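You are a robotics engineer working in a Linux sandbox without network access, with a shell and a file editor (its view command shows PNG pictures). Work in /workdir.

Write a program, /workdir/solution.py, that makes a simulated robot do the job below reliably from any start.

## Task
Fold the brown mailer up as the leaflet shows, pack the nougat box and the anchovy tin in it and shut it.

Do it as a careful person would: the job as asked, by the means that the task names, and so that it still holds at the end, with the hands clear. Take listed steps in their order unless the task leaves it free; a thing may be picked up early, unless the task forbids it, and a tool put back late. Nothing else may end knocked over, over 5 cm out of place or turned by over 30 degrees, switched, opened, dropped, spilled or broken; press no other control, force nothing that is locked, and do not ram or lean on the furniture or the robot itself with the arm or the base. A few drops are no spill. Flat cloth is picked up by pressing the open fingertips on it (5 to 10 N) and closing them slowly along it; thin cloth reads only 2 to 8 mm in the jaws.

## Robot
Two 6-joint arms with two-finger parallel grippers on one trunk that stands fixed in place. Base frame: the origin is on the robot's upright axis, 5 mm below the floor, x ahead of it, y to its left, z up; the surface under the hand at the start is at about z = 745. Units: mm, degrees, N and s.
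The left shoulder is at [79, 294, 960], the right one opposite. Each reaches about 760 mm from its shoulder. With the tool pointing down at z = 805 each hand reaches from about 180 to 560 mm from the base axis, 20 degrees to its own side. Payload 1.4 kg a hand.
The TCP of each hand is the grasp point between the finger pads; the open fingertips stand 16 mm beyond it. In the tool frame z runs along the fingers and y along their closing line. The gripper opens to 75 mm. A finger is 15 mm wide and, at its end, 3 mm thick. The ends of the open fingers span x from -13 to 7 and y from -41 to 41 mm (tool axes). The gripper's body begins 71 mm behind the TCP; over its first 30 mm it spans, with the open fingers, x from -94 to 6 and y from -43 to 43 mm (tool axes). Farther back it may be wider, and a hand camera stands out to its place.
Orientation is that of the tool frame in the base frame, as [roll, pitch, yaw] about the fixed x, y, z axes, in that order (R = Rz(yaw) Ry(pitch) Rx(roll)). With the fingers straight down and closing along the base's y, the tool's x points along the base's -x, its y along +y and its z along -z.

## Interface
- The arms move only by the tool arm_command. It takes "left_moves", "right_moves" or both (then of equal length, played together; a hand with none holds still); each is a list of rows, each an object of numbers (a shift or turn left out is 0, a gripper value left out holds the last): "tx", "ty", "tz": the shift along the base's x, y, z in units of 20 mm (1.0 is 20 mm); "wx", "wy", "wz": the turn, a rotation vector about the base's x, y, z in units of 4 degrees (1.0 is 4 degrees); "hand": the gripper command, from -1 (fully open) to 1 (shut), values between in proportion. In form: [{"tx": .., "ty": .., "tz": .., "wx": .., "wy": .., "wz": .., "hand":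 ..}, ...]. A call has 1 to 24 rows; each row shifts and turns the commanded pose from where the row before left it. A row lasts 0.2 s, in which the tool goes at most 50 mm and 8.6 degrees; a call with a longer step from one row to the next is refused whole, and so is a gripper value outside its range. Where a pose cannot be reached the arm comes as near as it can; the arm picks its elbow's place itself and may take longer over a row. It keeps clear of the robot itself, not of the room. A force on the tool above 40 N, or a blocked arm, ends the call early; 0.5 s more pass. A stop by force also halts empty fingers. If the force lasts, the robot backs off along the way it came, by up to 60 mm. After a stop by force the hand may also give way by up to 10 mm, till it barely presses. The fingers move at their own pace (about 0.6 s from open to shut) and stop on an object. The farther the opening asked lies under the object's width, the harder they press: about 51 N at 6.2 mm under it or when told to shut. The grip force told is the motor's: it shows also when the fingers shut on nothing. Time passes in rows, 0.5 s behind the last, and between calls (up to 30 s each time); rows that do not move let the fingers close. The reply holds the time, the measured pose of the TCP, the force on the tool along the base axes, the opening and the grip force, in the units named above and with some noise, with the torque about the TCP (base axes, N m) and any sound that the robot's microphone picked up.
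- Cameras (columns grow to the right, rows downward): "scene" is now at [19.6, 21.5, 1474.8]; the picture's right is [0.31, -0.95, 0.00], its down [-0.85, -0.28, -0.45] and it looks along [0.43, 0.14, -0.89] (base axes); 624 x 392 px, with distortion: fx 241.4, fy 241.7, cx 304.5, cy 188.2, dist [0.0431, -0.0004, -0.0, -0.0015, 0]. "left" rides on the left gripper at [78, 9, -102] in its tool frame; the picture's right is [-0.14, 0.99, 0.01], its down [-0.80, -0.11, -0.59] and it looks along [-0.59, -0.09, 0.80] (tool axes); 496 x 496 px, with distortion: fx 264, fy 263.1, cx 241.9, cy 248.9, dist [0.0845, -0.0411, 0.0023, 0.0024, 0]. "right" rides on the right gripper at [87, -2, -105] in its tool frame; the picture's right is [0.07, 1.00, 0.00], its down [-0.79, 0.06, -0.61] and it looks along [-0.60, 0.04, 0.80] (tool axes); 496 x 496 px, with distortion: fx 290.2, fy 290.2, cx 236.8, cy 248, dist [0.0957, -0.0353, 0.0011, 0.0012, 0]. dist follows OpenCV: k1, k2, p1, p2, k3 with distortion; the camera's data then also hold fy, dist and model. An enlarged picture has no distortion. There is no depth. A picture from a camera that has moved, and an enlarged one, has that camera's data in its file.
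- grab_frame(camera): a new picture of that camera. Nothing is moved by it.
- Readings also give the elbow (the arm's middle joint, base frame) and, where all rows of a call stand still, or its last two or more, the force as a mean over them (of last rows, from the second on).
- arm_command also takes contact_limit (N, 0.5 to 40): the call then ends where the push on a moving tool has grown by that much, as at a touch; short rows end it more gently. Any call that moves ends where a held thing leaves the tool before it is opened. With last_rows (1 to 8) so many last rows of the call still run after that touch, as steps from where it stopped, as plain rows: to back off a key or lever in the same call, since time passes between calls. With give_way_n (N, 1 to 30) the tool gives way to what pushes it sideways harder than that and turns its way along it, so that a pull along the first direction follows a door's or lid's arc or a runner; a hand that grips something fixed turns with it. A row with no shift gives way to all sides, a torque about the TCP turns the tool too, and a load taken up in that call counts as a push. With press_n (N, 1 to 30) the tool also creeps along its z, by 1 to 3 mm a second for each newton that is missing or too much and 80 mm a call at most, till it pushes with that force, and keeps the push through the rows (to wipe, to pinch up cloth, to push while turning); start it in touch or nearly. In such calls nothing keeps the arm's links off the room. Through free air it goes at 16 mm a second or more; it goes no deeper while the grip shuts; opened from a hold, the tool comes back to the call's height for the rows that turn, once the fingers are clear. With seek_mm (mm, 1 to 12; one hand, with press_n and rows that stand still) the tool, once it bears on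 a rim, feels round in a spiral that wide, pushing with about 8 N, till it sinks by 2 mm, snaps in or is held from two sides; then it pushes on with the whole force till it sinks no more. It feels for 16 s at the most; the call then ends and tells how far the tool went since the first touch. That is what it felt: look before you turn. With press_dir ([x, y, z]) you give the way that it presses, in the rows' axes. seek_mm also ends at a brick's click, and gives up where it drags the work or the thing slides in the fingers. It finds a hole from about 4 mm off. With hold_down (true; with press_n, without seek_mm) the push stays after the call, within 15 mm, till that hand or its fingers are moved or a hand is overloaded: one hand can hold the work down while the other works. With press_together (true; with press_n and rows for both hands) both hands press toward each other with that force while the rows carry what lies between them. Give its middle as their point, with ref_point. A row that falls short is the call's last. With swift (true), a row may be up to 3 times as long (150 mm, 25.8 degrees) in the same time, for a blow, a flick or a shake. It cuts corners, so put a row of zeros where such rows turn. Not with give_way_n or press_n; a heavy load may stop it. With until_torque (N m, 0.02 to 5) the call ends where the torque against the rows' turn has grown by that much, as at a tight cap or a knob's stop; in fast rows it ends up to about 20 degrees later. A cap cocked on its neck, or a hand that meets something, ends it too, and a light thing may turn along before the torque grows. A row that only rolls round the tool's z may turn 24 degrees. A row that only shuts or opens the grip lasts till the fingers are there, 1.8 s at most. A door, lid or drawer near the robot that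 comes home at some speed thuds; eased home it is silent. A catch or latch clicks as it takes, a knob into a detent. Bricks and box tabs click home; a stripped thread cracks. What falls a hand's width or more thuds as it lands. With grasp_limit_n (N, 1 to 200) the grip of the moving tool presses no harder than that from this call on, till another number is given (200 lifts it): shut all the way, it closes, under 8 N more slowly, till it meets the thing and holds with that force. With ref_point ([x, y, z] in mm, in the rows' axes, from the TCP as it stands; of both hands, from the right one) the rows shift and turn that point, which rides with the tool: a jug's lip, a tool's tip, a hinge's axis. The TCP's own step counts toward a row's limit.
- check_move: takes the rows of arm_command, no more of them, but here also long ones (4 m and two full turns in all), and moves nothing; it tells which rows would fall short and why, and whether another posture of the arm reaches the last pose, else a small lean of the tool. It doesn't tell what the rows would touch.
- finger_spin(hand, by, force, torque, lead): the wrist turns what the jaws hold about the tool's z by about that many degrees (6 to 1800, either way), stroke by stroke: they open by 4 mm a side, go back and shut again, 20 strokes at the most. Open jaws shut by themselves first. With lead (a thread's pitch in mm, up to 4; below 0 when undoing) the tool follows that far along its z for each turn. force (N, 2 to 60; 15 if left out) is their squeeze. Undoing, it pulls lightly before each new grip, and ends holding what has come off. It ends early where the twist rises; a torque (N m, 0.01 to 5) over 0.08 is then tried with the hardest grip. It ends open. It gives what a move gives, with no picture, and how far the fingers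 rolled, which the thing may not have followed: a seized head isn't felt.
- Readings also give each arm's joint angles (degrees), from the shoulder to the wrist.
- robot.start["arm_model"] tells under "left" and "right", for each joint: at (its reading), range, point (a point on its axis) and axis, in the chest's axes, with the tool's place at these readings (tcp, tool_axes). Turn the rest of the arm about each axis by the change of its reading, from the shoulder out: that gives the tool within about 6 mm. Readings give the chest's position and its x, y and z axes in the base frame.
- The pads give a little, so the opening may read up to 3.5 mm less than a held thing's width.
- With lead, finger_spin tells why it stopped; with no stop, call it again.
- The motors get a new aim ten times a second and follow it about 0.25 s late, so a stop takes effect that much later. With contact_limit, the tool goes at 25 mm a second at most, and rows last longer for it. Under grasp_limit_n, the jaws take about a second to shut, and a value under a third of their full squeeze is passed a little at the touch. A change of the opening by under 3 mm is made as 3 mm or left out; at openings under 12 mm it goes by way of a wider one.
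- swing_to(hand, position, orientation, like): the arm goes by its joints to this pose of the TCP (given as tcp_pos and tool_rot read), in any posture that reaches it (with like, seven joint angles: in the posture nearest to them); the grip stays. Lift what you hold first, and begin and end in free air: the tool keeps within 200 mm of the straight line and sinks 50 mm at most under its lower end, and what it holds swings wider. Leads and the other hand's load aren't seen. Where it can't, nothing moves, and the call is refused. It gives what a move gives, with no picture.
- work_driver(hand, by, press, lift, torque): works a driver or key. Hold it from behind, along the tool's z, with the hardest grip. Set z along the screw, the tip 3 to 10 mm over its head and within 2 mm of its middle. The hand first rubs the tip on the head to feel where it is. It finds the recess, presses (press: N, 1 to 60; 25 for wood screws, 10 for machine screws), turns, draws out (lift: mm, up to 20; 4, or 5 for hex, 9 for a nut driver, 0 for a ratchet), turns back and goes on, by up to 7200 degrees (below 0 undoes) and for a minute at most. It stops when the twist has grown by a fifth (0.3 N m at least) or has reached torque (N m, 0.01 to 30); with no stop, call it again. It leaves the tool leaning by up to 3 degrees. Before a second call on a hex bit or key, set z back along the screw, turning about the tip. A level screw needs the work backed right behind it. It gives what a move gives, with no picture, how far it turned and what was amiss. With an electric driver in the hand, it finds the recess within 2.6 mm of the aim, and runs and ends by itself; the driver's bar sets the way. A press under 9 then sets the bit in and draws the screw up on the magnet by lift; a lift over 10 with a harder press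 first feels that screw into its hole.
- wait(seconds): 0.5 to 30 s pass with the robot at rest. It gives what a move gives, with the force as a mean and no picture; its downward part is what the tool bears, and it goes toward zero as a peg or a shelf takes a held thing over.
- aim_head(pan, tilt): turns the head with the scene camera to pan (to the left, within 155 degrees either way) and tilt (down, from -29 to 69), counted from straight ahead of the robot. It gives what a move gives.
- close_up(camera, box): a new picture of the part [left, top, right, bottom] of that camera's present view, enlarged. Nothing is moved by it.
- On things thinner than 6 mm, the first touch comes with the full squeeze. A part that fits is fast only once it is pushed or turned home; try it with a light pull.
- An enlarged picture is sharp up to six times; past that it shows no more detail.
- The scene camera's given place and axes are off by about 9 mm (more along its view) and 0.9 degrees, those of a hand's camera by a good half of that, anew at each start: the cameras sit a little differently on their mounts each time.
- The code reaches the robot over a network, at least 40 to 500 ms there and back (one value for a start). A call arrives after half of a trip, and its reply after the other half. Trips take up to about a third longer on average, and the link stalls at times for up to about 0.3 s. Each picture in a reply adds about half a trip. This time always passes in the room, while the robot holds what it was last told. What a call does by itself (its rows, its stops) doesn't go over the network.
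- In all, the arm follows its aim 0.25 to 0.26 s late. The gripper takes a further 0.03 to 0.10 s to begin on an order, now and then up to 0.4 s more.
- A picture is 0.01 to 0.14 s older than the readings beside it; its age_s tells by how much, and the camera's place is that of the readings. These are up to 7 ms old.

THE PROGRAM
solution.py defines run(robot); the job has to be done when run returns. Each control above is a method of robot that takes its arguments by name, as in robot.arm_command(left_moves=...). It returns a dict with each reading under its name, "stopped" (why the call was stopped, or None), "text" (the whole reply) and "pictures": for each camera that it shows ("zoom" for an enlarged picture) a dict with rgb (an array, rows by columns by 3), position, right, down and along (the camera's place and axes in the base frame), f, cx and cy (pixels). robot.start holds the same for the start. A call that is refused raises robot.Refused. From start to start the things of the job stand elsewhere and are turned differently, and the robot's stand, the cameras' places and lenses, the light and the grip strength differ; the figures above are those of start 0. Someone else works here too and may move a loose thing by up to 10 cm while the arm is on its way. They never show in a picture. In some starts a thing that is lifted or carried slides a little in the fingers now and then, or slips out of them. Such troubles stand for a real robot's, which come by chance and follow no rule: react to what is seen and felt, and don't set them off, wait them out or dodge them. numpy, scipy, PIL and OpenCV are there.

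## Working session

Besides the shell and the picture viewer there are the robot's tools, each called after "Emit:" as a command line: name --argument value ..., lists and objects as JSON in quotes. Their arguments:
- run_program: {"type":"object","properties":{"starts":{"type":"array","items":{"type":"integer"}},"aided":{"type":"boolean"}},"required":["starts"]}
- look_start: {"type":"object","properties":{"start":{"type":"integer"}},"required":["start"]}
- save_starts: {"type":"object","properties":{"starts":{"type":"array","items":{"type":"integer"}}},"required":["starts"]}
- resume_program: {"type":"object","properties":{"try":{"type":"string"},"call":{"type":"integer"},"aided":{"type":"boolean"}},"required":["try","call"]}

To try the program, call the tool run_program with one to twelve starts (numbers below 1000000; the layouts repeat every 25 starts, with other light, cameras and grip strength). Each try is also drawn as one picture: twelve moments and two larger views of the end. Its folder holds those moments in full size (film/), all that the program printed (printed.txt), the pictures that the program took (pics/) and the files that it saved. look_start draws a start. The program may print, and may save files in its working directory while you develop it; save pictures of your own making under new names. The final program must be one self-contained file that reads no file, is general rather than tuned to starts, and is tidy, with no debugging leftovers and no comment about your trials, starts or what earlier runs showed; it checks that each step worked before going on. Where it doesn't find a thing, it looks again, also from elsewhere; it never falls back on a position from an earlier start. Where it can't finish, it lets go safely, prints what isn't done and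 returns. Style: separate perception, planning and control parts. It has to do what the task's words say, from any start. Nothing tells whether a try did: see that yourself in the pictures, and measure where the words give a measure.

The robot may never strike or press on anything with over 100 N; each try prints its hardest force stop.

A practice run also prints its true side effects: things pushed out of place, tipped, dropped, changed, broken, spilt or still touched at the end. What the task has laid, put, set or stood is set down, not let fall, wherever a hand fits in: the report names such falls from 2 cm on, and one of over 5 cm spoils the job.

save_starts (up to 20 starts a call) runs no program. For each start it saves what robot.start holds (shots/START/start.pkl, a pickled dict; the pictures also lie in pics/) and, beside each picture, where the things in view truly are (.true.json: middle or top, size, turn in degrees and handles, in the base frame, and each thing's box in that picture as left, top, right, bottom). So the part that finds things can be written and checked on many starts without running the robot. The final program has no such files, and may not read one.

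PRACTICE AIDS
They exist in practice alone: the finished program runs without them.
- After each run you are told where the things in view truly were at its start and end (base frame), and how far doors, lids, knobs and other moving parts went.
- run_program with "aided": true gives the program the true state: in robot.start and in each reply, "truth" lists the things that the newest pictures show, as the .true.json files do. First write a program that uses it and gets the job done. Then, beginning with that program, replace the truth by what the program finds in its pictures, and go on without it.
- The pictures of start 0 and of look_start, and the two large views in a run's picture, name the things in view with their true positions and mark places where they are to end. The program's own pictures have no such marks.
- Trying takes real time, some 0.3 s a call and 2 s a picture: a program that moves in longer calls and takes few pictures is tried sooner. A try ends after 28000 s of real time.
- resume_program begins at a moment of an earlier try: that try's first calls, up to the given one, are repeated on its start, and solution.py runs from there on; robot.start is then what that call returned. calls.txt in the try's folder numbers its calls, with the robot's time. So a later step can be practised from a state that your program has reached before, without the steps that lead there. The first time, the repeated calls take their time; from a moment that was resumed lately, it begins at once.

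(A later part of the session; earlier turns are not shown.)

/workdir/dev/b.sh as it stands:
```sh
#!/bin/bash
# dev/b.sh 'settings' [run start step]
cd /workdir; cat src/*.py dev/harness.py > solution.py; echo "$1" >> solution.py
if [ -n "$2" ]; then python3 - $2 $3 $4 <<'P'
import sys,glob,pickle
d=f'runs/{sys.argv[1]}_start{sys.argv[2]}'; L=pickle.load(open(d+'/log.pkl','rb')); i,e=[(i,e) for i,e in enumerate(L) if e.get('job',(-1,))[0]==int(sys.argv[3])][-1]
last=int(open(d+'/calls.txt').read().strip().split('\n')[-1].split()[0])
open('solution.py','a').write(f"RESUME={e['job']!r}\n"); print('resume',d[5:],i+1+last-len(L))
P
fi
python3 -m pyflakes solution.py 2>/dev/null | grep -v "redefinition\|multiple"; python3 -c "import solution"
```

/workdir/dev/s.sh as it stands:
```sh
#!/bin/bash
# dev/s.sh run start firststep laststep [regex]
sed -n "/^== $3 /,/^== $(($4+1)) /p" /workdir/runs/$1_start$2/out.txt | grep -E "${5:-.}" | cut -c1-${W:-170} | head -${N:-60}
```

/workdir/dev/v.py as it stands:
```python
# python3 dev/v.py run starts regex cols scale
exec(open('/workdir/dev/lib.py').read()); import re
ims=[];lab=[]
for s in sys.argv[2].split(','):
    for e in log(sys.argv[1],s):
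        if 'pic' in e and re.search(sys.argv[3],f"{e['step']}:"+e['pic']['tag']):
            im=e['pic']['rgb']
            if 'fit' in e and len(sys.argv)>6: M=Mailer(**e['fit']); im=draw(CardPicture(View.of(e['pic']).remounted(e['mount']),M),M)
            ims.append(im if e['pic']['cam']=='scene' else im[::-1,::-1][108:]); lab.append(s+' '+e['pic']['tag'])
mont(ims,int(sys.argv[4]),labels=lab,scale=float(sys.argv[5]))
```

```bash
cd /workdir && python3 dev/v.py 069 75 '4:.*(sprung|pushed|lifted)' 3 0.9; dev/s.sh 069 75 4 4; for s in 75 77 83 84 85 86 89 90; do grep -h "^SAW" runs/069_start$s/out.txt | tail -1; done
```

```text
== 4 raise the back wall #251 t392 cpu15
. stroke 61.0 13.7 #256 t408 l e[1 3 1] F[0 0 -24] w59.8 | 399 79 -3 fw=96 t=16
. stroke 59.5 7.8 #262 t423 l e[2 4 1] F[0 0 -24] w58.1 | 399 81 -3 t=31
. stroke 57.8 14.9 #268 t438 l e[2 8 1] F[0 0 -24] w50.4 | 399 82 -3 t=52
LOOK #273 t446 q0.99 407 77 -4 (+8 -4 -1 +0) t=27(23)
. lifted #285 t482 l e[5 3 1] F[0 0 0] w40.3 | 399 81 -3 bw=43 fw=84 lfe=-44 rfe=-44 t=0
. pushed #311 t511 l e[6 9 -3] F[-4 -9 -16] w0.0 | 399 80 -3 bw=160 lbe=-75 l=-72 rbe=-75 t=-2
. sprung #313 t514 l e[4 1 1] F[0 0 0] w0.0 | 399 80 -3 bw=148 lbe=-45 l=-56 rbe=-45
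NOTE 315 ['the right forearm leant on something, up to 4 N'] ['raise_back_wall', 'push_back_wall']
LOOK #318 t523 q0.91 406 77 -4 (+7 -3 -1 -1) fw=84 bw=91 l=-40 t=1(-2) lbe=-44 rbe=-34(-42)
== 5 fold in the ears #319 t526 cpu18
SAW #665 anc [410.8 7.7 764.9] -1 -> ([2.5, -0.0], 0) c0.78 true ([407.0, 11.0, 775.0], 0.0, 0)
SAW #770 anc [415.1 13.4 757.7] -0 -> ([9.0, 4.0], 0) c0.79 true ([439.0, 22.0, 766.0], -179.0, 0)
SAW #684 anc [413.3 10.9 756.9] -1 -> ([6.0, 0.5], 0) c0.82 true ([417.0, 11.0, 767.0], -1.0, 0)
SAW #729 anc [409.8 8.8 764.4] -1 -> ([-1.0, -1.5], 0) c0.79 true ([407.0, 8.0, 775.0], -1.0, 0)
SAW #664 anc [410. 9.3 757.9] -1 -> ([10.0, 1.5], 0) c0.81 true ([420.0, 11.0, 769.0], -1.0, 0)
SAW #686 anc [410. 6.6 757.4] 0 -> ([0.5, 0.0], 0) c0.69 true ([412.0, 13.0, 769.0], -179.0, 0)
SAW #688 anc [425.6 8.5 758.1] -1 -> ([5.0, 0.5], 0) c0.87 true ([420.0, 9.0, 771.0], 179.0, 0)
SAW #664 anc [413.9 9.5 762. ] -1 -> ([1.5, -0.5], 0) c0.84 true ([406.0, 12.0, 773.0], 180.0, 0)
```

View /workdir/dev/m.png

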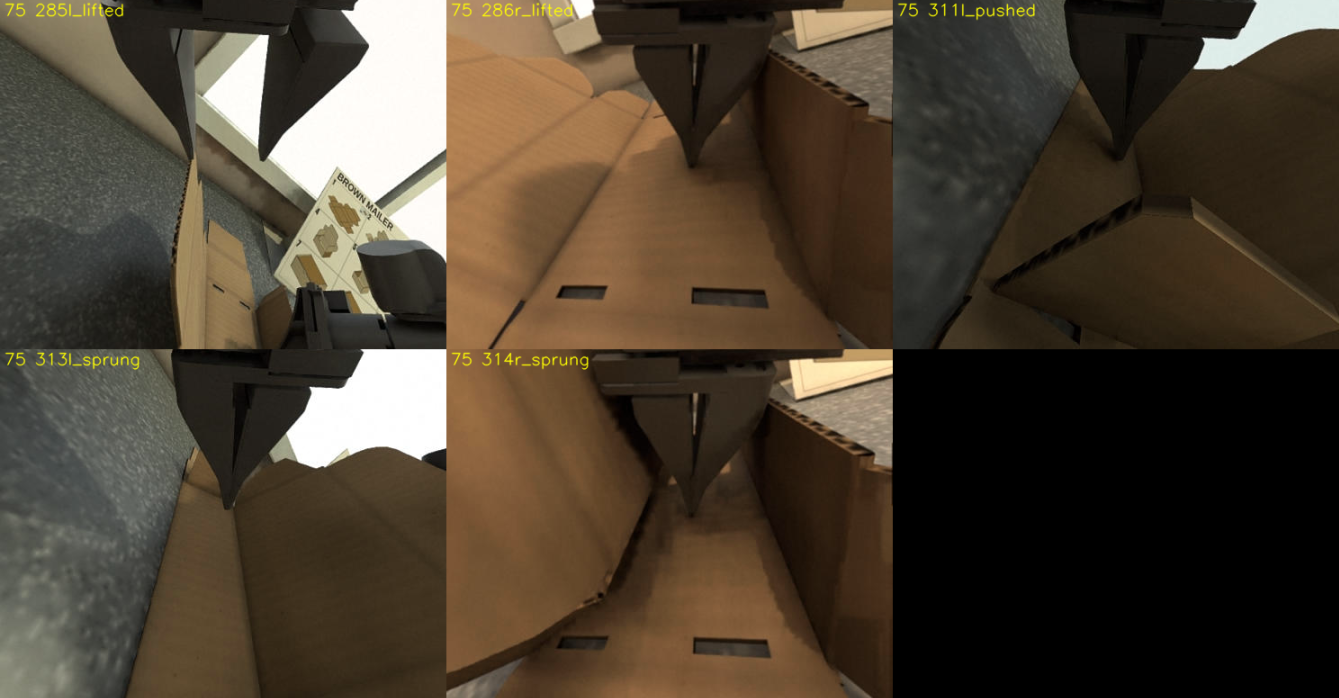

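```bash
cd /workdir && cat > dev/final.sh <<'E'
#!/bin/bash
# builds the final program
cd /workdir; cat src/*.py | grep -Ev '^\s*(self\.(hands\.)?(note|trace|seen|saw)\(|angle > 125 and|find_packet\.contrast)' > solution.py
python3 -m pyflakes solution.py; python3 -c "import solution"; grep -nE 'note\(|trace\(|\.seen\(|\.saw\(|truth|open\(' solution.py; wc -l solution.py
E
chmod +x dev/final.sh; dev/final.sh; dev/b.sh ''
```

```text
1943 solution.py
python3.13: No module named pyflakes
```

Emit:
run_program --starts '[92,94,95,96,97,98,99,93]' --aided true

```text
start 92: the program ran to its end; ended at 1324 s after 772 calls; force stops 0; side effects: none; picture: runs/070_start92/film.png
truly, at the start (base frame, mm): brown mailer middle [408.0, -27.0, 741.0], turned -93.0 degrees; nougat box middle [372.0, -348.0, 748.0], turned -54.0 degrees; brown mailer inside top [412.0, -27.0, 742.0], turned -93.0 degrees; anchovy tin middle [442.0, 347.0, 750.0], turned 32.0 degrees; brown mailer left front ear middle [331.0, 91.0, 741.0], turned to -0.0 degrees (shut 90.0, open 0.0); brown mailer left outer wall middle [415.0, 97.0, 741.0], turned to -0.0 degrees (shut 90.0, open 0.0); brown mailer left wall top middle [417.0, 130.0, 741.0], turned to 0.0 degrees (shut 90.0, open 0.0); brown mailer left inner wall middle [419.0, 164.0, 741.0], turned to 0.0 degrees (shut 90.0, open 0.0); brown mailer front wall middle [324.0, -22.0, 741.0], turned to 0.0 degrees (shut 90.0, open 0.0); brown mailer right front ear middle [318.0, -136.0, 741.0], turned to -0.0 degrees (shut 90.0, open 0.0); brown mailer left back ear middle [497.0, 82.0, 741.0], turned to 0.0 degrees (shut 90.0, open 0.0); brown mailer right outer wall middle [401.0, -151.0, 741.0], turned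 to -0.0 degrees (shut 90.0, open 0.0); brown mailer right wall top middle [399.0, -185.0, 741.0], turned to -0.0 degrees (shut 90.0, open 0.0); brown mailer back wall middle [492.0, -32.0, 741.0], turned to -0.0 degrees (shut 90.0, open 0.0); brown mailer right inner wall middle [397.0, -218.0, 741.0], turned to 0.0 degrees (shut 90.0, open 0.0); brown mailer left lid wing middle [581.0, 67.0, 741.0], turned to 0.0 degrees (shut 90.0, open 0.0)
truly, at the end (base frame, mm): brown mailer left front ear middle [318.0, -30.0, 770.0], turned to 89.5 degrees (shut 90.0, open 0.0); brown mailer left wall top middle [318.0, 1.0, 802.0], turned to 81.5 degrees (shut 90.0, open 0.0); brown mailer front wall middle [408.0, -55.0, 771.0], turned to 89.4 degrees (shut 90.0, open 0.0); brown mailer tuck flap middle [408.0, -52.0, 770.0], turned to 88.1 degrees (shut 90.0, open 0.0); brown mailer left lid wing middle [326.0, 2.0, 777.0], turned to 89.0 degrees (shut 90.0, open 0.0); brown mailer left inner wall middle [322.0, 1.0, 773.0], turned to 97.7 degrees (shut 90.0, open 0.0); brown mailer left outer wall middle [315.0, 1.0, 772.0], turned to 89.6 degrees (shut 90.0, open 0.0); brown mailer lid middle [409.0, 0.0, 800.0], turned to 91.5 degrees (shut 90.0, open 0.0); steel barrel middle [334.0, 630.0, 788.0], turned -46.0 degrees; brown mailer left back ear middle [319.0, 31.0, 770.0], turned to 89.5 degrees (shut 90.0, open 0.0); brown mailer right front ear middle [498.0, -32.0, 770.0], turned to 89.5 degrees (shut 90.0, open 0.0); brown mailer right wall top middle [499.0, -1.0, 802.0], turned to 83.7 degrees (shut 90.0, open 0.0); brown mailer back wall middle [409.0, 53.0, 772.0], turned to 91.1 degrees (shut 90.0, open 0.0); brown mailer right lid wing middle [490.0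, 0.0, 777.0], turned to 91.5 degrees (shut 90.0, open 0.0); brown mailer right inner wall middle [495.0, -1.0, 773.0], turned to 95.6 degrees (shut 90.0, open 0.0); brown mailer right outer wall middle [502.0, -1.0, 772.0], turned to 89.6 degrees (shut 90.0, open 0.0)
truly, parts that move: brown mailer left front ear turns from 90 (shut) to 0 (open) degrees: -0 at the start, -75.7 to 144.9 on the way, 89.5 at the end; brown mailer left outer wall turns from 90 (shut) to 0 (open) degrees: -0 at the start, -0 to 90.4 on the way, 89.6 at the end; brown mailer left wall top turns from 90 (shut) to 0 (open) degrees: 0 at the start, 0 to 99.7 on the way, 81.5 at the end; brown mailer left inner wall turns from 90 (shut) to 0 (open) degrees: 0 at the start, 0 to 110 on the way, 97.7 at the end; brown mailer front wall turns from 90 (shut) to 0 (open) degrees: 0 at the start, 0 to 160.3 on the way, 89.4 at the end; brown mailer right front ear turns from 90 (shut) to 0 (open) degrees: -0 at the start, -75.7 to 149.7 on the way, 89.5 at the end; brown mailer left back ear turns from 90 (shut) to 0 (open) degrees: 0 at the start, -73.4 to 147.3 on the way, 89.5 at the end; brown mailer right outer wall turns from 90 (shut) to 0 (open) degrees: -0 at the start, -0 to 90.4 on the way, 89.6 at the end

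start 94: the program ran to its end; ended at 1227 s after 738 calls; force stops 0; side effects: none; picture: runs/070_start94/film.png
truly, at the start (base frame, mm): brown mailer middle [410.0, -26.0, 736.0], turned -75.0 degrees; nougat box middle [436.0, 301.0, 743.0], turned -85.0 degrees; brown mailer inside top [413.0, -25.0, 737.0], turned -75.0 degrees; anchovy tin middle [386.0, -321.0, 744.0], turned -35.0 degrees; brown mailer left front ear middle [299.0, 61.0, 736.0], turned to -0.0 degrees (shut 90.0, open 0.0); brown mailer left wall top middle [368.0, 126.0, 736.0], turned to 0.0 degrees (shut 90.0, open 0.0); brown mailer left outer wall middle [377.0, 93.0, 736.0], turned to -0.0 degrees (shut 90.0, open 0.0); brown mailer right front ear middle [360.0, -158.0, 736.0], turned to -0.0 degrees (shut 90.0, open 0.0); brown mailer left inner wall middle [359.0, 158.0, 736.0], turned to 0.0 degrees (shut 90.0, open 0.0); brown mailer right wall top middle [451.0, -178.0, 736.0], turned to -0.0 degrees (shut 90.0, open 0.0); brown mailer right inner wall middle [460.0, -210.0, 736.0], turned to 0.0 degrees (shut 90.0, open 0.0); brown mailer right outer wall middle [442.0, -146.0, 736.0], turned to -0.0 degrees (shut 90.0, open 0.0); brown mailer left back ear middle [459.0, 105.0, 736.0], turned to 0.0 degrees (shut 90.0, open 0.0); brown mailer front wall middle [328.0, -49.0, 736.0], turned to 0.0 degrees (shut 90.0, open 0.0); brown mailer back wall middle [491.0, -4.0, 736.0], turned to -0.0 degrees (shut 90.0, open 0.0); brown mailer right back ear middle [520.0, -114.0, 736.0], turned to -0.0 degrees (shut 90.0, open 0.0)
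truly, at the end (base frame, mm): brown mailer left front ear middle [330.0, -18.0, 765.0], turned to 89.5 degrees (shut 90.0, open 0.0); brown mailer left wall top middle [330.0, 13.0, 797.0], turned to 82.1 degrees (shut 90.0, open 0.0); brown mailer front wall middle [421.0, -42.0, 766.0], turned to 89.4 degrees (shut 90.0, open 0.0); brown mailer tuck flap middle [421.0, -39.0, 765.0], turned to 88.1 degrees (shut 90.0, open 0.0); brown mailer left lid wing middle [338.0, 14.0, 772.0], turned to 89.9 degrees (shut 90.0, open 0.0); brown mailer left inner wall middle [334.0, 13.0, 768.0], turned to 97.1 degrees (shut 90.0, open 0.0); brown mailer left outer wall middle [327.0, 13.0, 766.0], turned to 89.6 degrees (shut 90.0, open 0.0); brown mailer lid middle [421.0, 13.0, 794.0], turned to 91.5 degrees (shut 90.0, open 0.0); brown mailer left back ear middle [330.0, 42.0, 764.0], turned to 89.5 degrees (shut 90.0, open 0.0); steel barrel middle [311.0, 654.0, 779.0], turned -138.0 degrees; brown mailer right front ear middle [511.0, -18.0, 765.0], turned to 89.5 degrees (shut 90.0, open 0.0); brown mailer right wall top middle [511.0, 13.0, 797.0], turned to 83.5 degrees (shut 90.0, open 0.0); brown mailer back wall middle [420.0, 66.0, 766.0], turned to 91.1 degrees (shut 90.0, open 0.0); mailer leaflet middle [593.0, -426.0, 867.0], turned -108.0 degrees; brown mailer right lid wing middle [503.0, 14.0, 772.0], turned to 88.6 degrees (shut 90.0, open 0.0); brown mailer right inner wall middle [507.0, 13.0, 767.0], turned to 96.2 degrees (shut 90.0, open 0.0)
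truly, parts that move: brown mailer left front ear turns from 90 (shut) to 0 (open) degrees: -0 at the start, -74.8 to 141.1 on the way, 89.5 at the end; brown mailer left wall top turns from 90 (shut) to 0 (open) degrees: 0 at the start, 0 to 98.6 on the way, 82.1 at the end; brown mailer left outer wall turns from 90 (shut) to 0 (open) degrees: -0 at the start, -0 to 90.4 on the way, 89.6 at the end; brown mailer right front ear turns from 90 (shut) to 0 (open) degrees: -0 at the start, -74.8 to 145.3 on the way, 89.5 at the end; brown mailer left inner wall turns from 90 (shut) to 0 (open) degrees: 0 at the start, 0 to 106.1 on the way, 97.1 at the end; brown mailer right wall top turns from 90 (shut) to 0 (open) degrees: -0 at the start, -0.1 to 98.6 on the way, 83.5 at the end; brown mailer right inner wall turns from 90 (shut) to 0 (open) degrees: 0 at the start, 0 to 110.3 on the way, 96.2 at the end; brown mailer right outer wall turns from 90 (shut) to 0 (open) degrees: -0 at the start, -0 to 90.4 on the way, 89.6 at the end

start 95: the program ran to its end; ended at 1397 s after 733 calls; force stops 0; side effects: none; picture: runs/070_start95/film.png
truly, at the start (base frame, mm): brown mailer middle [393.0, 163.0, 732.0], turned -97.0 degrees; nougat box middle [301.0, 420.0, 739.0], turned -162.0 degrees; brown mailer inside top [396.0, 162.0, 733.0], turned -97.0 degrees; anchovy tin middle [385.0, -281.0, 740.0], turned -42.0 degrees; brown mailer left front ear middle [324.0, 286.0, 732.0], turned to -0.0 degrees (shut 90.0, open 0.0); brown mailer left wall top middle [412.0, 319.0, 732.0], turned to 0.0 degrees (shut 90.0, open 0.0); brown mailer left outer wall middle [408.0, 286.0, 732.0], turned to -0.0 degrees (shut 90.0, open 0.0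); brown mailer left inner wall middle [416.0, 352.0, 732.0], turned to 0.0 degrees (shut 90.0, open 0.0); brown mailer front wall middle [309.0, 173.0, 732.0], turned to 0.0 degrees (shut 90.0, open 0.0); brown mailer left back ear middle [489.0, 265.0, 732.0], turned to 0.0 degrees (shut 90.0, open 0.0); brown mailer back wall middle [477.0, 152.0, 732.0], turned to -0.0 degrees (shut 90.0, open 0.0); brown mailer left lid wing middle [572.0, 246.0, 732.0], turned to 0.0 degrees (shut 90.0, open 0.0); brown mailer right front ear middle [296.0, 60.0, 732.0], turned to -0.0 degrees (shut 90.0, open 0.0); brown mailer right outer wall middle [377.0, 40.0, 732.0], turned to -0.0 degrees (shut 90.0, open 0.0); mailer leaflet middle [669.0, -228.0, 863.0], turned -95.0 degrees; brown mailer lid middle [559.0, 142.0, 732.0], turned to -0.0 degrees (shut 90.0, open 0.0)
truly, at the end (base frame, mm): brown mailer left wall top middle [323.0, 1.0, 793.0], turned to 82.1 degrees (shut 90.0, open 0.0); brown mailer front wall middle [412.0, -55.0, 762.0], turned to 89.4 degrees (shut 90.0, open 0.0); brown mailer tuck flap middle [412.0, -52.0, 761.0], turned to 88.1 degrees (shut 90.0, open 0.0); brown mailer left lid wing middle [331.0, 2.0, 768.0], turned to 90.7 degrees (shut 90.0, open 0.0); brown mailer left inner wall middle [327.0, 1.0, 764.0], turned to 97.2 degrees (shut 90.0, open 0.0); brown mailer left outer wall middle [320.0, 1.0, 763.0], turned to 89.6 degrees (shut 90.0, open 0.0); brown mailer lid middle [413.0, 0.0, 791.0], turned to 91.5 degrees (shut 90.0, open 0.0); brown mailer right front ear middle [503.0, -32.0, 761.0], turned to 89.5 degrees (shut 90.0, open 0.0); brown mailer right wall top middle [503.0, -2.0, 793.0], turned to 82.7 degrees (shut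 90.0, open 0.0); brown mailer right lid wing middle [495.0, -1.0, 768.0], turned to 89.0 degrees (shut 90.0, open 0.0); brown mailer back wall middle [414.0, 53.0, 763.0], turned to 91.1 degrees (shut 90.0, open 0.0); brown mailer right inner wall middle [499.0, -2.0, 764.0], turned to 96.5 degrees (shut 90.0, open 0.0); brown mailer right outer wall middle [507.0, -2.0, 763.0], turned to 89.6 degrees (shut 90.0, open 0.0); mailer leaflet middle [669.0, -228.0, 863.0], turned -95.0 degrees
truly, parts that move: brown mailer left front ear turns from 90 (shut) to 0 (open) degrees: -0 at the start, -74.2 to 144.6 on the way, 89.5 at the end; brown mailer left wall top turns from 90 (shut) to 0 (open) degrees: 0 at the start, -0.1 to 99.7 on the way, 82.1 at the end; brown mailer left outer wall turns from 90 (shut) to 0 (open) degrees: -0 at the start, -0 to 90.4 on the way, 89.6 at the end; brown mailer left inner wall turns from 90 (shut) to 0 (open) degrees: 0 at the start, -0.3 to 107.5 on the way, 97.2 at the end; brown mailer front wall turns from 90 (shut) to 0 (open) degrees: 0 at the start, 0 to 159.8 on the way, 89.4 at the end; brown mailer left back ear turns from 90 (shut) to 0 (open) degrees: 0 at the start, -72.8 to 147.2 on the way, 89.5 at the end; brown mailer back wall turns from 90 (shut) to 0 (open) degrees: -0 at the start, -0 to 159.3 on the way, 91.1 at the end; brown mailer left lid wing turns from 90 (shut) to 0 (open) degrees: 0 at the start, -0.1 to 156.2 on the way, 90.7 at the end

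start 96: the program ran to its end; ended at 1384 s after 735 calls; force stops 0; side effects: none; picture: runs/070_start96/film.png
truly, at the start (base frame, mm): brown mailer middle [471.0, 66.0, 737.0], turned -92.0 degrees; nougat box middle [374.0, -313.0, 744.0], turned -148.0 degrees; brown mailer inside top [475.0, 66.0, 738.0], turned -92.0 degrees; anchovy tin middle [517.0, 358.0, 746.0], turned -162.0 degrees; brown mailer right front ear middle [383.0, -44.0, 737.0], turned to -0.0 degrees (shut 90.0, open 0.0); brown mailer right inner wall middle [462.0, -125.0, 737.0], turned to 0.0 degrees (shut 90.0, open 0.0); brown mailer right wall top middle [464.0, -91.0, 737.0], turned to 0.0 degrees (shut 90.0, open 0.0); brown mailer right outer wall middle [465.0, -57.0, 737.0], turned to -0.0 degrees (shut 90.0, open 0.0); brown mailer front wall middle [387.0, 70.0, 737.0], turned to 0.0 degrees (shut 90.0, open 0.0); steel barrel middle [350.0, 786.0, 780.0], turned -107.0 degrees; brown mailer right back ear middle [549.0, -51.0, 737.0], turned to -0.0 degrees (shut 90.0, open 0.0); brown mailer back wall middle [555.0, 63.0, 737.0], turned to -0.0 degrees (shut 90.0, open 0.0); brown mailer left front ear middle [393.0, 184.0, 737.0], turned to -0.0 degrees (shut 90.0, open 0.0); brown mailer right lid wing middle [634.0, -45.0, 737.0], turned to 0.0 degrees (shut 90.0, open 0.0); brown mailer left outer wall middle [476.0, 190.0, 737.0], turned to -0.0 degrees (shut 90.0, open 0.0); brown mailer left inner wall middle [479.0, 257.0, 737.0], turned to 0.0 degrees (shut 90.0, open 0.0)
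truly, at the end (base frame, mm): brown mailer left wall top middle [329.0, 3.0, 798.0], turned to 83.1 degrees (shut 90.0, open 0.0); brown mailer front wall middle [418.0, -52.0, 767.0], turned to 89.4 degrees (shut 90.0, open 0.0); brown mailer tuck flap middle [419.0, -49.0, 766.0], turned to 88.1 degrees (shut 90.0, open 0.0); brown mailer left lid wing middle [338.0, 4.0, 773.0], turned to 92.5 degrees (shut 90.0, open 0.0); brown mailer left outer wall middle [325.0, 3.0, 768.0], turned to 89.6 degrees (shut 90.0, open 0.0); brown mailer left inner wall middle [333.0, 3.0, 769.0], turned to 96.2 degrees (shut 90.0, open 0.0); brown mailer lid middle [419.0, 3.0, 795.0], turned to 91.5 degrees (shut 90.0, open 0.0); brown mailer left back ear middle [329.0, 33.0, 765.0], turned to 89.5 degrees (shut 90.0, open 0.0); brown mailer right front ear middle [509.0, -29.0, 766.0], turned to 89.5 degrees (shut 90.0, open 0.0); brown mailer right wall top middle [509.0, 2.0, 798.0], turned to 84.0 degrees (shut 90.0, open 0.0); brown mailer back wall middle [419.0, 56.0, 767.0], turned to 91.1 degrees (shut 90.0, open 0.0); brown mailer right lid wing middle [499.0, 3.0, 773.0], turned to 94.5 degrees (shut 90.0, open 0.0); brown mailer right inner wall middle [505.0, 2.0, 769.0], turned to 95.3 degrees (shut 90.0, open 0.0); brown mailer right outer wall middle [512.0, 2.0, 768.0], turned to 89.6 degrees (shut 90.0, open 0.0); mailer leaflet middle [658.0, -317.0, 868.0], turned -109.0 degrees
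truly, parts that move: brown mailer right front ear turns from 90 (shut) to 0 (open) degrees: -0 at the start, -78.7 to 152.3 on the way, 89.5 at the end; brown mailer right inner wall turns from 90 (shut) to 0 (open) degrees: 0 at the start, 0 to 106.7 on the way, 95.3 at the end; brown mailer right wall top turns from 90 (shut) to 0 (open) degrees: 0 at the start, 0 to 99.7 on the way, 84 at the end; brown mailer right outer wall turns from 90 (shut) to 0 (open) degrees: -0 at the start, -0.1 to 90.4 on the way, 89.6 at the end; brown mailer front wall turns from 90 (shut) to 0 (open) degrees: 0 at the start, 0 to 161.1 on the way, 89.4 at the end; brown mailer right back ear turns from 90 (shut) to 0 (open) degrees: -0 at the start, -73.6 to 149.2 on the way, 89.5 at the end; brown mailer back wall turns from 90 (shut) to 0 (open) degrees: -0 at the start, -0 to 159.6 on the way, 91.1 at the end; brown mailer left front ear turns from 90 (shut) to 0 (open) degrees: -0 at the start, -78.7 to 147.9 on the way, 89.5 at the end

start 97: the program ran to its end; ended at 1410 s after 834 calls; force stops 0; side effects: none; picture: runs/070_start97/film.png
truly, at the start (base frame, mm): brown mailer middle [469.0, 74.0, 739.0], turned -76.0 degrees; nougat box middle [436.0, -301.0, 746.0], turned -117.0 degrees; brown mailer inside top [472.0, 75.0, 740.0], turned -76.0 degrees; anchovy tin middle [401.0, 414.0, 748.0], turned 98.0 degrees; steel barrel middle [158.0, 754.0, 785.0], turned -65.0 degrees; brown mailer right front ear middle [414.0, -56.0, 739.0], turned to -0.0 degrees (shut 90.0, open 0.0); brown mailer front wall middle [387.0, 54.0, 739.0], turned to 0.0 degrees (shut 90.0, open 0.0); brown mailer right outer wall middle [498.0, -46.0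, 739.0], turned to -0.0 degrees (shut 90.0, open 0.0); brown mailer right wall top middle [506.0, -79.0, 739.0], turned to 0.0 degrees (shut 90.0, open 0.0); brown mailer left front ear middle [361.0, 165.0, 739.0], turned to -0.0 degrees (shut 90.0, open 0.0); brown mailer right inner wall middle [513.0, -112.0, 739.0], turned to 0.0 degrees (shut 90.0, open 0.0); brown mailer left inner wall middle [424.0, 260.0, 739.0], turned to 0.0 degrees (shut 90.0, open 0.0); brown mailer left outer wall middle [439.0, 195.0, 739.0], turned to -0.0 degrees (shut 90.0, open 0.0); brown mailer right back ear middle [576.0, -17.0, 739.0], turned to -0.0 degrees (shut 90.0, open 0.0); brown mailer left wall top middle [431.0, 228.0, 739.0], turned to 0.0 degrees (shut 90.0, open 0.0); brown mailer back wall middle [551.0, 94.0, 739.0], turned to -0.0 degrees (shut 90.0, open 0.0)
truly, at the end (base frame, mm): brown mailer left front ear middle [323.0, -28.0, 768.0], turned to 89.5 degrees (shut 90.0, open 0.0); brown mailer left wall top middle [323.0, 2.0, 800.0], turned to 82.6 degrees (shut 90.0, open 0.0); brown mailer front wall middle [413.0, -51.0, 769.0], turned to 89.3 degrees (shut 90.0, open 0.0); brown mailer tuck flap middle [413.0, -48.0, 768.0], turned to 88.1 degrees (shut 90.0, open 0.0); brown mailer left lid wing middle [332.0, 3.0, 775.0], turned to 93.5 degrees (shut 90.0, open 0.0); brown mailer left outer wall middle [319.0, 2.0, 770.0], turned to 89.6 degrees (shut 90.0, open 0.0); brown mailer left inner wall middle [326.0, 2.0, 771.0], turned to 96.6 degrees (shut 90.0, open 0.0); brown mailer lid middle [413.0, 3.0, 798.0], turned to 91.4 degrees (shut 90.0, open 0.0); brown mailer left back ear middle [322.0, 32.0, 768.0], turned to 89.5 degrees (shut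 90.0, open 0.0); brown mailer right front ear middle [503.0, -27.0, 768.0], turned to 89.5 degrees (shut 90.0, open 0.0); brown mailer right wall top middle [503.0, 4.0, 800.0], turned to 83.4 degrees (shut 90.0, open 0.0); brown mailer back wall middle [412.0, 56.0, 770.0], turned to 91.1 degrees (shut 90.0, open 0.0); brown mailer right lid wing middle [493.0, 5.0, 775.0], turned to 93.9 degrees (shut 90.0, open 0.0); brown mailer right inner wall middle [499.0, 4.0, 771.0], turned to 95.9 degrees (shut 90.0, open 0.0); brown mailer right outer wall middle [506.0, 4.0, 770.0], turned to 89.6 degrees (shut 90.0, open 0.0)
truly, parts that move: brown mailer right front ear turns from 90 (shut) to 0 (open) degrees: -0 at the start, -78.4 to 152.9 on the way, 89.5 at the end; brown mailer front wall turns from 90 (shut) to 0 (open) degrees: 0 at the start, 0 to 161.1 on the way, 89.3 at the end; brown mailer right outer wall turns from 90 (shut) to 0 (open) degrees: -0 at the start, -0 to 90.4 on the way, 89.6 at the end; brown mailer right wall top turns from 90 (shut) to 0 (open) degrees: 0 at the start, -0.9 to 98.6 on the way, 83.4 at the end; brown mailer left front ear turns from 90 (shut) to 0 (open) degrees: -0 at the start, -78.4 to 146.2 on the way, 89.5 at the end; brown mailer right inner wall turns from 90 (shut) to 0 (open) degrees: 0 at the start, -1 to 103.7 on the way, 95.9 at the end; brown mailer left inner wall turns from 90 (shut) to 0 (open) degrees: 0 at the start, -1 to 108 on the way, 96.6 at the end; brown mailer left outer wall turns from 90 (shut) to 0 (open) degrees: -0 at the start, -0 to 90.4 on the way, 89.6 at the end

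start 98: the program ran to its end; ended at 1277 s after 748 calls; force stops 0; side effects: none; picture: runs/070_start98/film.png
truly, at the start (base frame, mm): brown mailer middle [443.0, 118.0, 746.0], turned -94.0 degrees; nougat box middle [523.0, 442.0, 753.0], turned 141.0 degrees; brown mailer inside top [447.0, 118.0, 747.0], turned -94.0 degrees; anchovy tin middle [383.0, -288.0, 755.0], turned 159.0 degrees; brown mailer left front ear middle [367.0, 237.0, 746.0], turned to -0.0 degrees (shut 90.0, open 0.0); brown mailer right front ear middle [353.0, 10.0, 746.0], turned to -0.0 degrees (shut 90.0, open 0.0); brown mailer front wall middle [359.0, 124.0, 746.0], turned to 0.0 degrees (shut 90.0, open 0.0); brown mailer left outer wall middle [451.0, 242.0, 746.0], turned to -0.0 degrees (shut 90.0, open 0.0); brown mailer left wall top middle [453.0, 276.0, 746.0], turned to 0.0 degrees (shut 90.0, open 0.0); brown mailer left inner wall middle [455.0, 309.0, 746.0], turned to 0.0 degrees (shut 90.0, open 0.0); brown mailer right wall top middle [434.0, -39.0, 746.0], turned to -0.0 degrees (shut 90.0, open 0.0); brown mailer right inner wall middle [431.0, -72.0, 746.0], turned to 0.0 degrees (shut 90.0, open 0.0); brown mailer right outer wall middle [436.0, -5.0, 746.0], turned to -0.0 degrees (shut 90.0, open 0.0); brown mailer left back ear middle [533.0, 227.0, 746.0], turned to 0.0 degrees (shut 90.0, open 0.0); brown mailer back wall middle [528.0, 113.0, 746.0], turned to -0.0 degrees (shut 90.0, open 0.0); brown mailer right back ear middle [519.0, 0.0, 746.0], turned to -0.0 degrees (shut 90.0, open 0.0)
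truly, at the end (base frame, mm): brown mailer front wall middle [404.0, -46.0, 776.0], turned to 89.1 degrees (shut 90.0, open 0.0); brown mailer left wall top middle [315.0, 10.0, 807.0], turned to 82.7 degrees (shut 90.0, open 0.0); brown mailer tuck flap middle [404.0, -43.0, 775.0], turned to 88.3 degrees (shut 90.0, open 0.0); brown mailer left lid wing middle [323.0, 11.0, 782.0], turned to 91.2 degrees (shut 90.0, open 0.0); brown mailer left inner wall middle [318.0, 10.0, 778.0], turned to 96.6 degrees (shut 90.0, open 0.0); brown mailer left outer wall middle [311.0, 10.0, 777.0], turned to 89.6 degrees (shut 90.0, open 0.0); brown mailer lid middle [405.0, 8.0, 805.0], turned to 91.3 degrees (shut 90.0, open 0.0); brown mailer right front ear middle [494.0, -24.0, 775.0], turned to 89.5 degrees (shut 90.0, open 0.0); brown mailer right wall top middle [495.0, 6.0, 807.0], turned to 84.3 degrees (shut 90.0, open 0.0); brown mailer right lid wing middle [486.0, 7.0, 782.0], turned to 91.4 degrees (shut 90.0, open 0.0); brown mailer back wall middle [406.0, 62.0, 777.0], turned to 91.2 degrees (shut 90.0, open 0.0); brown mailer right inner wall middle [491.0, 6.0, 778.0], turned to 95.0 degrees (shut 90.0, open 0.0); brown mailer right outer wall middle [498.0, 6.0, 777.0], turned to 89.6 degrees (shut 90.0, open 0.0); mailer leaflet middle [699.0, -292.0, 877.0], turned -104.0 degrees
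truly, parts that move: brown mailer left front ear turns from 90 (shut) to 0 (open) degrees: -0 at the start, -75.5 to 148.9 on the way, 89.5 at the end; brown mailer right front ear turns from 90 (shut) to 0 (open) degrees: -0 at the start, -75.5 to 146.6 on the way, 89.5 at the end; brown mailer front wall turns from 90 (shut) to 0 (open) degrees: 0 at the start, 0 to 160.2 on the way, 89.1 at the end; brown mailer left outer wall turns from 90 (shut) to 0 (open) degrees: -0 at the start, -0.2 to 90.4 on the way, 89.6 at the end; brown mailer left wall top turns from 90 (shut) to 0 (open) degrees: 0 at the start, -1 to 98.7 on the way, 82.7 at the end; brown mailer left inner wall turns from 90 (shut) to 0 (open) degrees: 0 at the start, -1.1 to 99.5 on the way, 96.6 at the end; brown mailer right wall top turns from 90 (shut) to 0 (open) degrees: -0 at the start, -0 to 99.6 on the way, 84.3 at the end; brown mailer right inner wall turns from 90 (shut) to 0 (open) degrees: 0 at the start, 0 to 102.3 on the way, 95 at the end

start 99: the program ran to its end; ended at 1471 s after 709 calls; force stops 0; side effects: none; picture: runs/070_start99/film.png
truly, at the start (base frame, mm): brown mailer middle [464.0, 58.0, 735.0], turned -61.0 degrees; nougat box middle [554.0, 356.0, 742.0], turned 30.0 degrees; brown mailer inside top [468.0, 60.0, 736.0], turned -61.0 degrees; anchovy tin middle [545.0, -338.0, 743.0], turned -48.0 degrees; brown mailer right front ear middle [446.0, -81.0, 735.0], turned to -0.0 degrees (shut 90.0, open 0.0); brown mailer front wall middle [391.0, 18.0, 735.0], turned to 0.0 degrees (shut 90.0, open 0.0); steel barrel middle [253.0, 708.0, 781.0], turned -41.0 degrees; brown mailer right outer wall middle [524.0, -51.0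, 735.0], turned to -0.0 degrees (shut 90.0, open 0.0); brown mailer left front ear middle [337.0, 118.0, 735.0], turned to -0.0 degrees (shut 90.0, open 0.0); brown mailer right wall top middle [540.0, -80.0, 735.0], turned to 0.0 degrees (shut 90.0, open 0.0); brown mailer right inner wall middle [556.0, -109.0, 735.0], turned to 0.0 degrees (shut 90.0, open 0.0); brown mailer left outer wall middle [405.0, 167.0, 735.0], turned to -0.0 degrees (shut 90.0, open 0.0); brown mailer left inner wall middle [372.0, 226.0, 735.0], turned to 0.0 degrees (shut 90.0, open 0.0); brown mailer right back ear middle [592.0, -2.0, 735.0], turned to -0.0 degrees (shut 90.0, open 0.0); brown mailer back wall middle [539.0, 99.0, 735.0], turned to -0.0 degrees (shut 90.0, open 0.0); brown mailer left wall top middle [388.0, 197.0, 735.0], turned to 0.0 degrees (shut 90.0, open 0.0)
truly, at the end (base frame, mm): brown mailer left wall top middle [327.0, 0.0, 796.0], turned to 82.6 degrees (shut 90.0, open 0.0); brown mailer front wall middle [418.0, -54.0, 765.0], turned to 89.3 degrees (shut 90.0, open 0.0); brown mailer tuck flap middle [418.0, -51.0, 764.0], turned to 88.1 degrees (shut 90.0, open 0.0); brown mailer left lid wing middle [335.0, 1.0, 771.0], turned to 89.9 degrees (shut 90.0, open 0.0); brown mailer left outer wall middle [323.0, 0.0, 766.0], turned to 89.6 degrees (shut 90.0, open 0.0); brown mailer left inner wall middle [331.0, 0.0, 767.0], turned to 96.7 degrees (shut 90.0, open 0.0); brown mailer lid middle [417.0, 1.0, 794.0], turned to 91.5 degrees (shut 90.0, open 0.0); brown mailer right front ear middle [507.0, -29.0, 764.0], turned to 89.5 degrees (shut 90.0, open 0.0); brown mailer right wall top middle [507.0, 2.0, 796.0], turned to 82.9 degrees (shut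 90.0, open 0.0); brown mailer back wall middle [416.0, 54.0, 766.0], turned to 91.1 degrees (shut 90.0, open 0.0); brown mailer right lid wing middle [497.0, 3.0, 771.0], turned to 94.7 degrees (shut 90.0, open 0.0); brown mailer right inner wall middle [503.0, 2.0, 767.0], turned to 96.4 degrees (shut 90.0, open 0.0); brown mailer right outer wall middle [510.0, 2.0, 766.0], turned to 89.6 degrees (shut 90.0, open 0.0); steel barrel middle [253.0, 708.0, 781.0], turned -41.0 degrees
truly, parts that move: brown mailer right front ear turns from 90 (shut) to 0 (open) degrees: -0 at the start, -75.9 to 144.2 on the way, 89.5 at the end; brown mailer front wall turns from 90 (shut) to 0 (open) degrees: 0 at the start, 0 to 160.3 on the way, 89.3 at the end; brown mailer right outer wall turns from 90 (shut) to 0 (open) degrees: -0 at the start, -0 to 90.4 on the way, 89.6 at the end; brown mailer left front ear turns from 90 (shut) to 0 (open) degrees: -0 at the start, -75.9 to 145.5 on the way, 89.5 at the end; brown mailer right wall top turns from 90 (shut) to 0 (open) degrees: 0 at the start, -0.1 to 98.8 on the way, 82.9 at the end; brown mailer right inner wall turns from 90 (shut) to 0 (open) degrees: 0 at the start, 0 to 105 on the way, 96.4 at the end; brown mailer left outer wall turns from 90 (shut) to 0 (open) degrees: -0 at the start, -0 to 90.4 on the way, 89.6 at the end; brown mailer left inner wall turns from 90 (shut) to 0 (open) degrees: 0 at the start, 0 to 104.1 on the way, 96.7 at the end

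start 93: the program ran to its end; ended at 1499 s after 755 calls; force stops 0; side effects: none; picture: runs/070_start93/film.png
truly, at the start (base frame, mm): brown mailer middle [464.0, 137.0, 747.0], turned -78.0 degrees; nougat box middle [536.0, 508.0, 754.0], turned 24.0 degrees; brown mailer inside top [468.0, 138.0, 749.0], turned -78.0 degrees; anchovy tin middle [457.0, -228.0, 756.0], turned -164.0 degrees; steel barrel middle [365.0, 768.0, 795.0], turned -85.0 degrees; piston middle [286.0, 803.0, 772.0], turned -51.0 degrees; brown mailer left inner wall middle [425.0, 324.0, 747.0], turned to 0.0 degrees (shut 90.0, open 0.0); brown mailer left wall top middle [432.0, 291.0, 747.0], turned to 0.0 degrees (shut 90.0, open 0.0); brown mailer left front ear middle [359.0, 231.0, 747.0], turned to -0.0 degrees (shut 90.0, open 0.0); brown mailer left outer wall middle [438.0, 258.0, 747.0], turned to -0.0 degrees (shut 90.0, open 0.0); iron stand middle [283.0, 993.0, 781.0], turned -88.0 degrees
truly, at the end (base frame, mm): brown mailer left wall top middle [360.0, 15.0, 809.0], turned to 81.9 degrees (shut 90.0, open 0.0); brown mailer front wall middle [450.0, -41.0, 778.0], turned to 89.3 degrees (shut 90.0, open 0.0); brown mailer tuck flap middle [450.0, -38.0, 777.0], turned to 88.2 degrees (shut 90.0, open 0.0); brown mailer left outer wall middle [357.0, 15.0, 778.0], turned to 89.6 degrees (shut 90.0, open 0.0); brown mailer left lid wing middle [370.0, 16.0, 784.0], turned to 93.3 degrees (shut 90.0, open 0.0); brown mailer left inner wall middle [364.0, 15.0, 779.0], turned to 97.4 degrees (shut 90.0, open 0.0); brown mailer lid middle [451.0, 14.0, 806.0], turned to 91.4 degrees (shut 90.0, open 0.0); brown mailer back wall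 middle [451.0, 67.0, 778.0], turned to 91.1 degrees (shut 90.0, open 0.0); brown mailer right front ear middle [540.0, -18.0, 777.0], turned to 89.5 degrees (shut 90.0, open 0.0); brown mailer right wall top middle [541.0, 12.0, 809.0], turned to 83.3 degrees (shut 90.0, open 0.0); brown mailer right lid wing middle [530.0, 13.0, 784.0], turned to 95.8 degrees (shut 90.0, open 0.0); brown mailer right inner wall middle [537.0, 12.0, 779.0], turned to 96.0 degrees (shut 90.0, open 0.0); brown mailer right outer wall middle [544.0, 12.0, 778.0], turned to 89.6 degrees (shut 90.0, open 0.0)
truly, parts that move: brown mailer left inner wall turns from 90 (shut) to 0 (open) degrees: 0 at the start, -0.7 to 104.7 on the way, 97.4 at the end; brown mailer left wall top turns from 90 (shut) to 0 (open) degrees: 0 at the start, -0.6 to 99.7 on the way, 81.9 at the end; brown mailer left front ear turns from 90 (shut) to 0 (open) degrees: -0 at the start, -73.9 to 146.6 on the way, 89.5 at the end; brown mailer left outer wall turns from 90 (shut) to 0 (open) degrees: -0 at the start, -0 to 90.4 on the way, 89.6 at the end; brown mailer front wall turns from 90 (shut) to 0 (open) degrees: 0 at the start, 0 to 159.7 on the way, 89.3 at the end; brown mailer left back ear turns from 90 (shut) to 0 (open) degrees: 0 at the start, -73.3 to 146.2 on the way, 89.5 at the end; brown mailer back wall turns from 90 (shut) to 0 (open) degrees: -0 at the start, -0 to 159.5 on the way, 91.1 at the end; brown mailer right front ear turns from 90 (shut) to 0 (open) degrees: -0 at the start, -73.9 to 146.3 on the way, 89.5 at the end
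```

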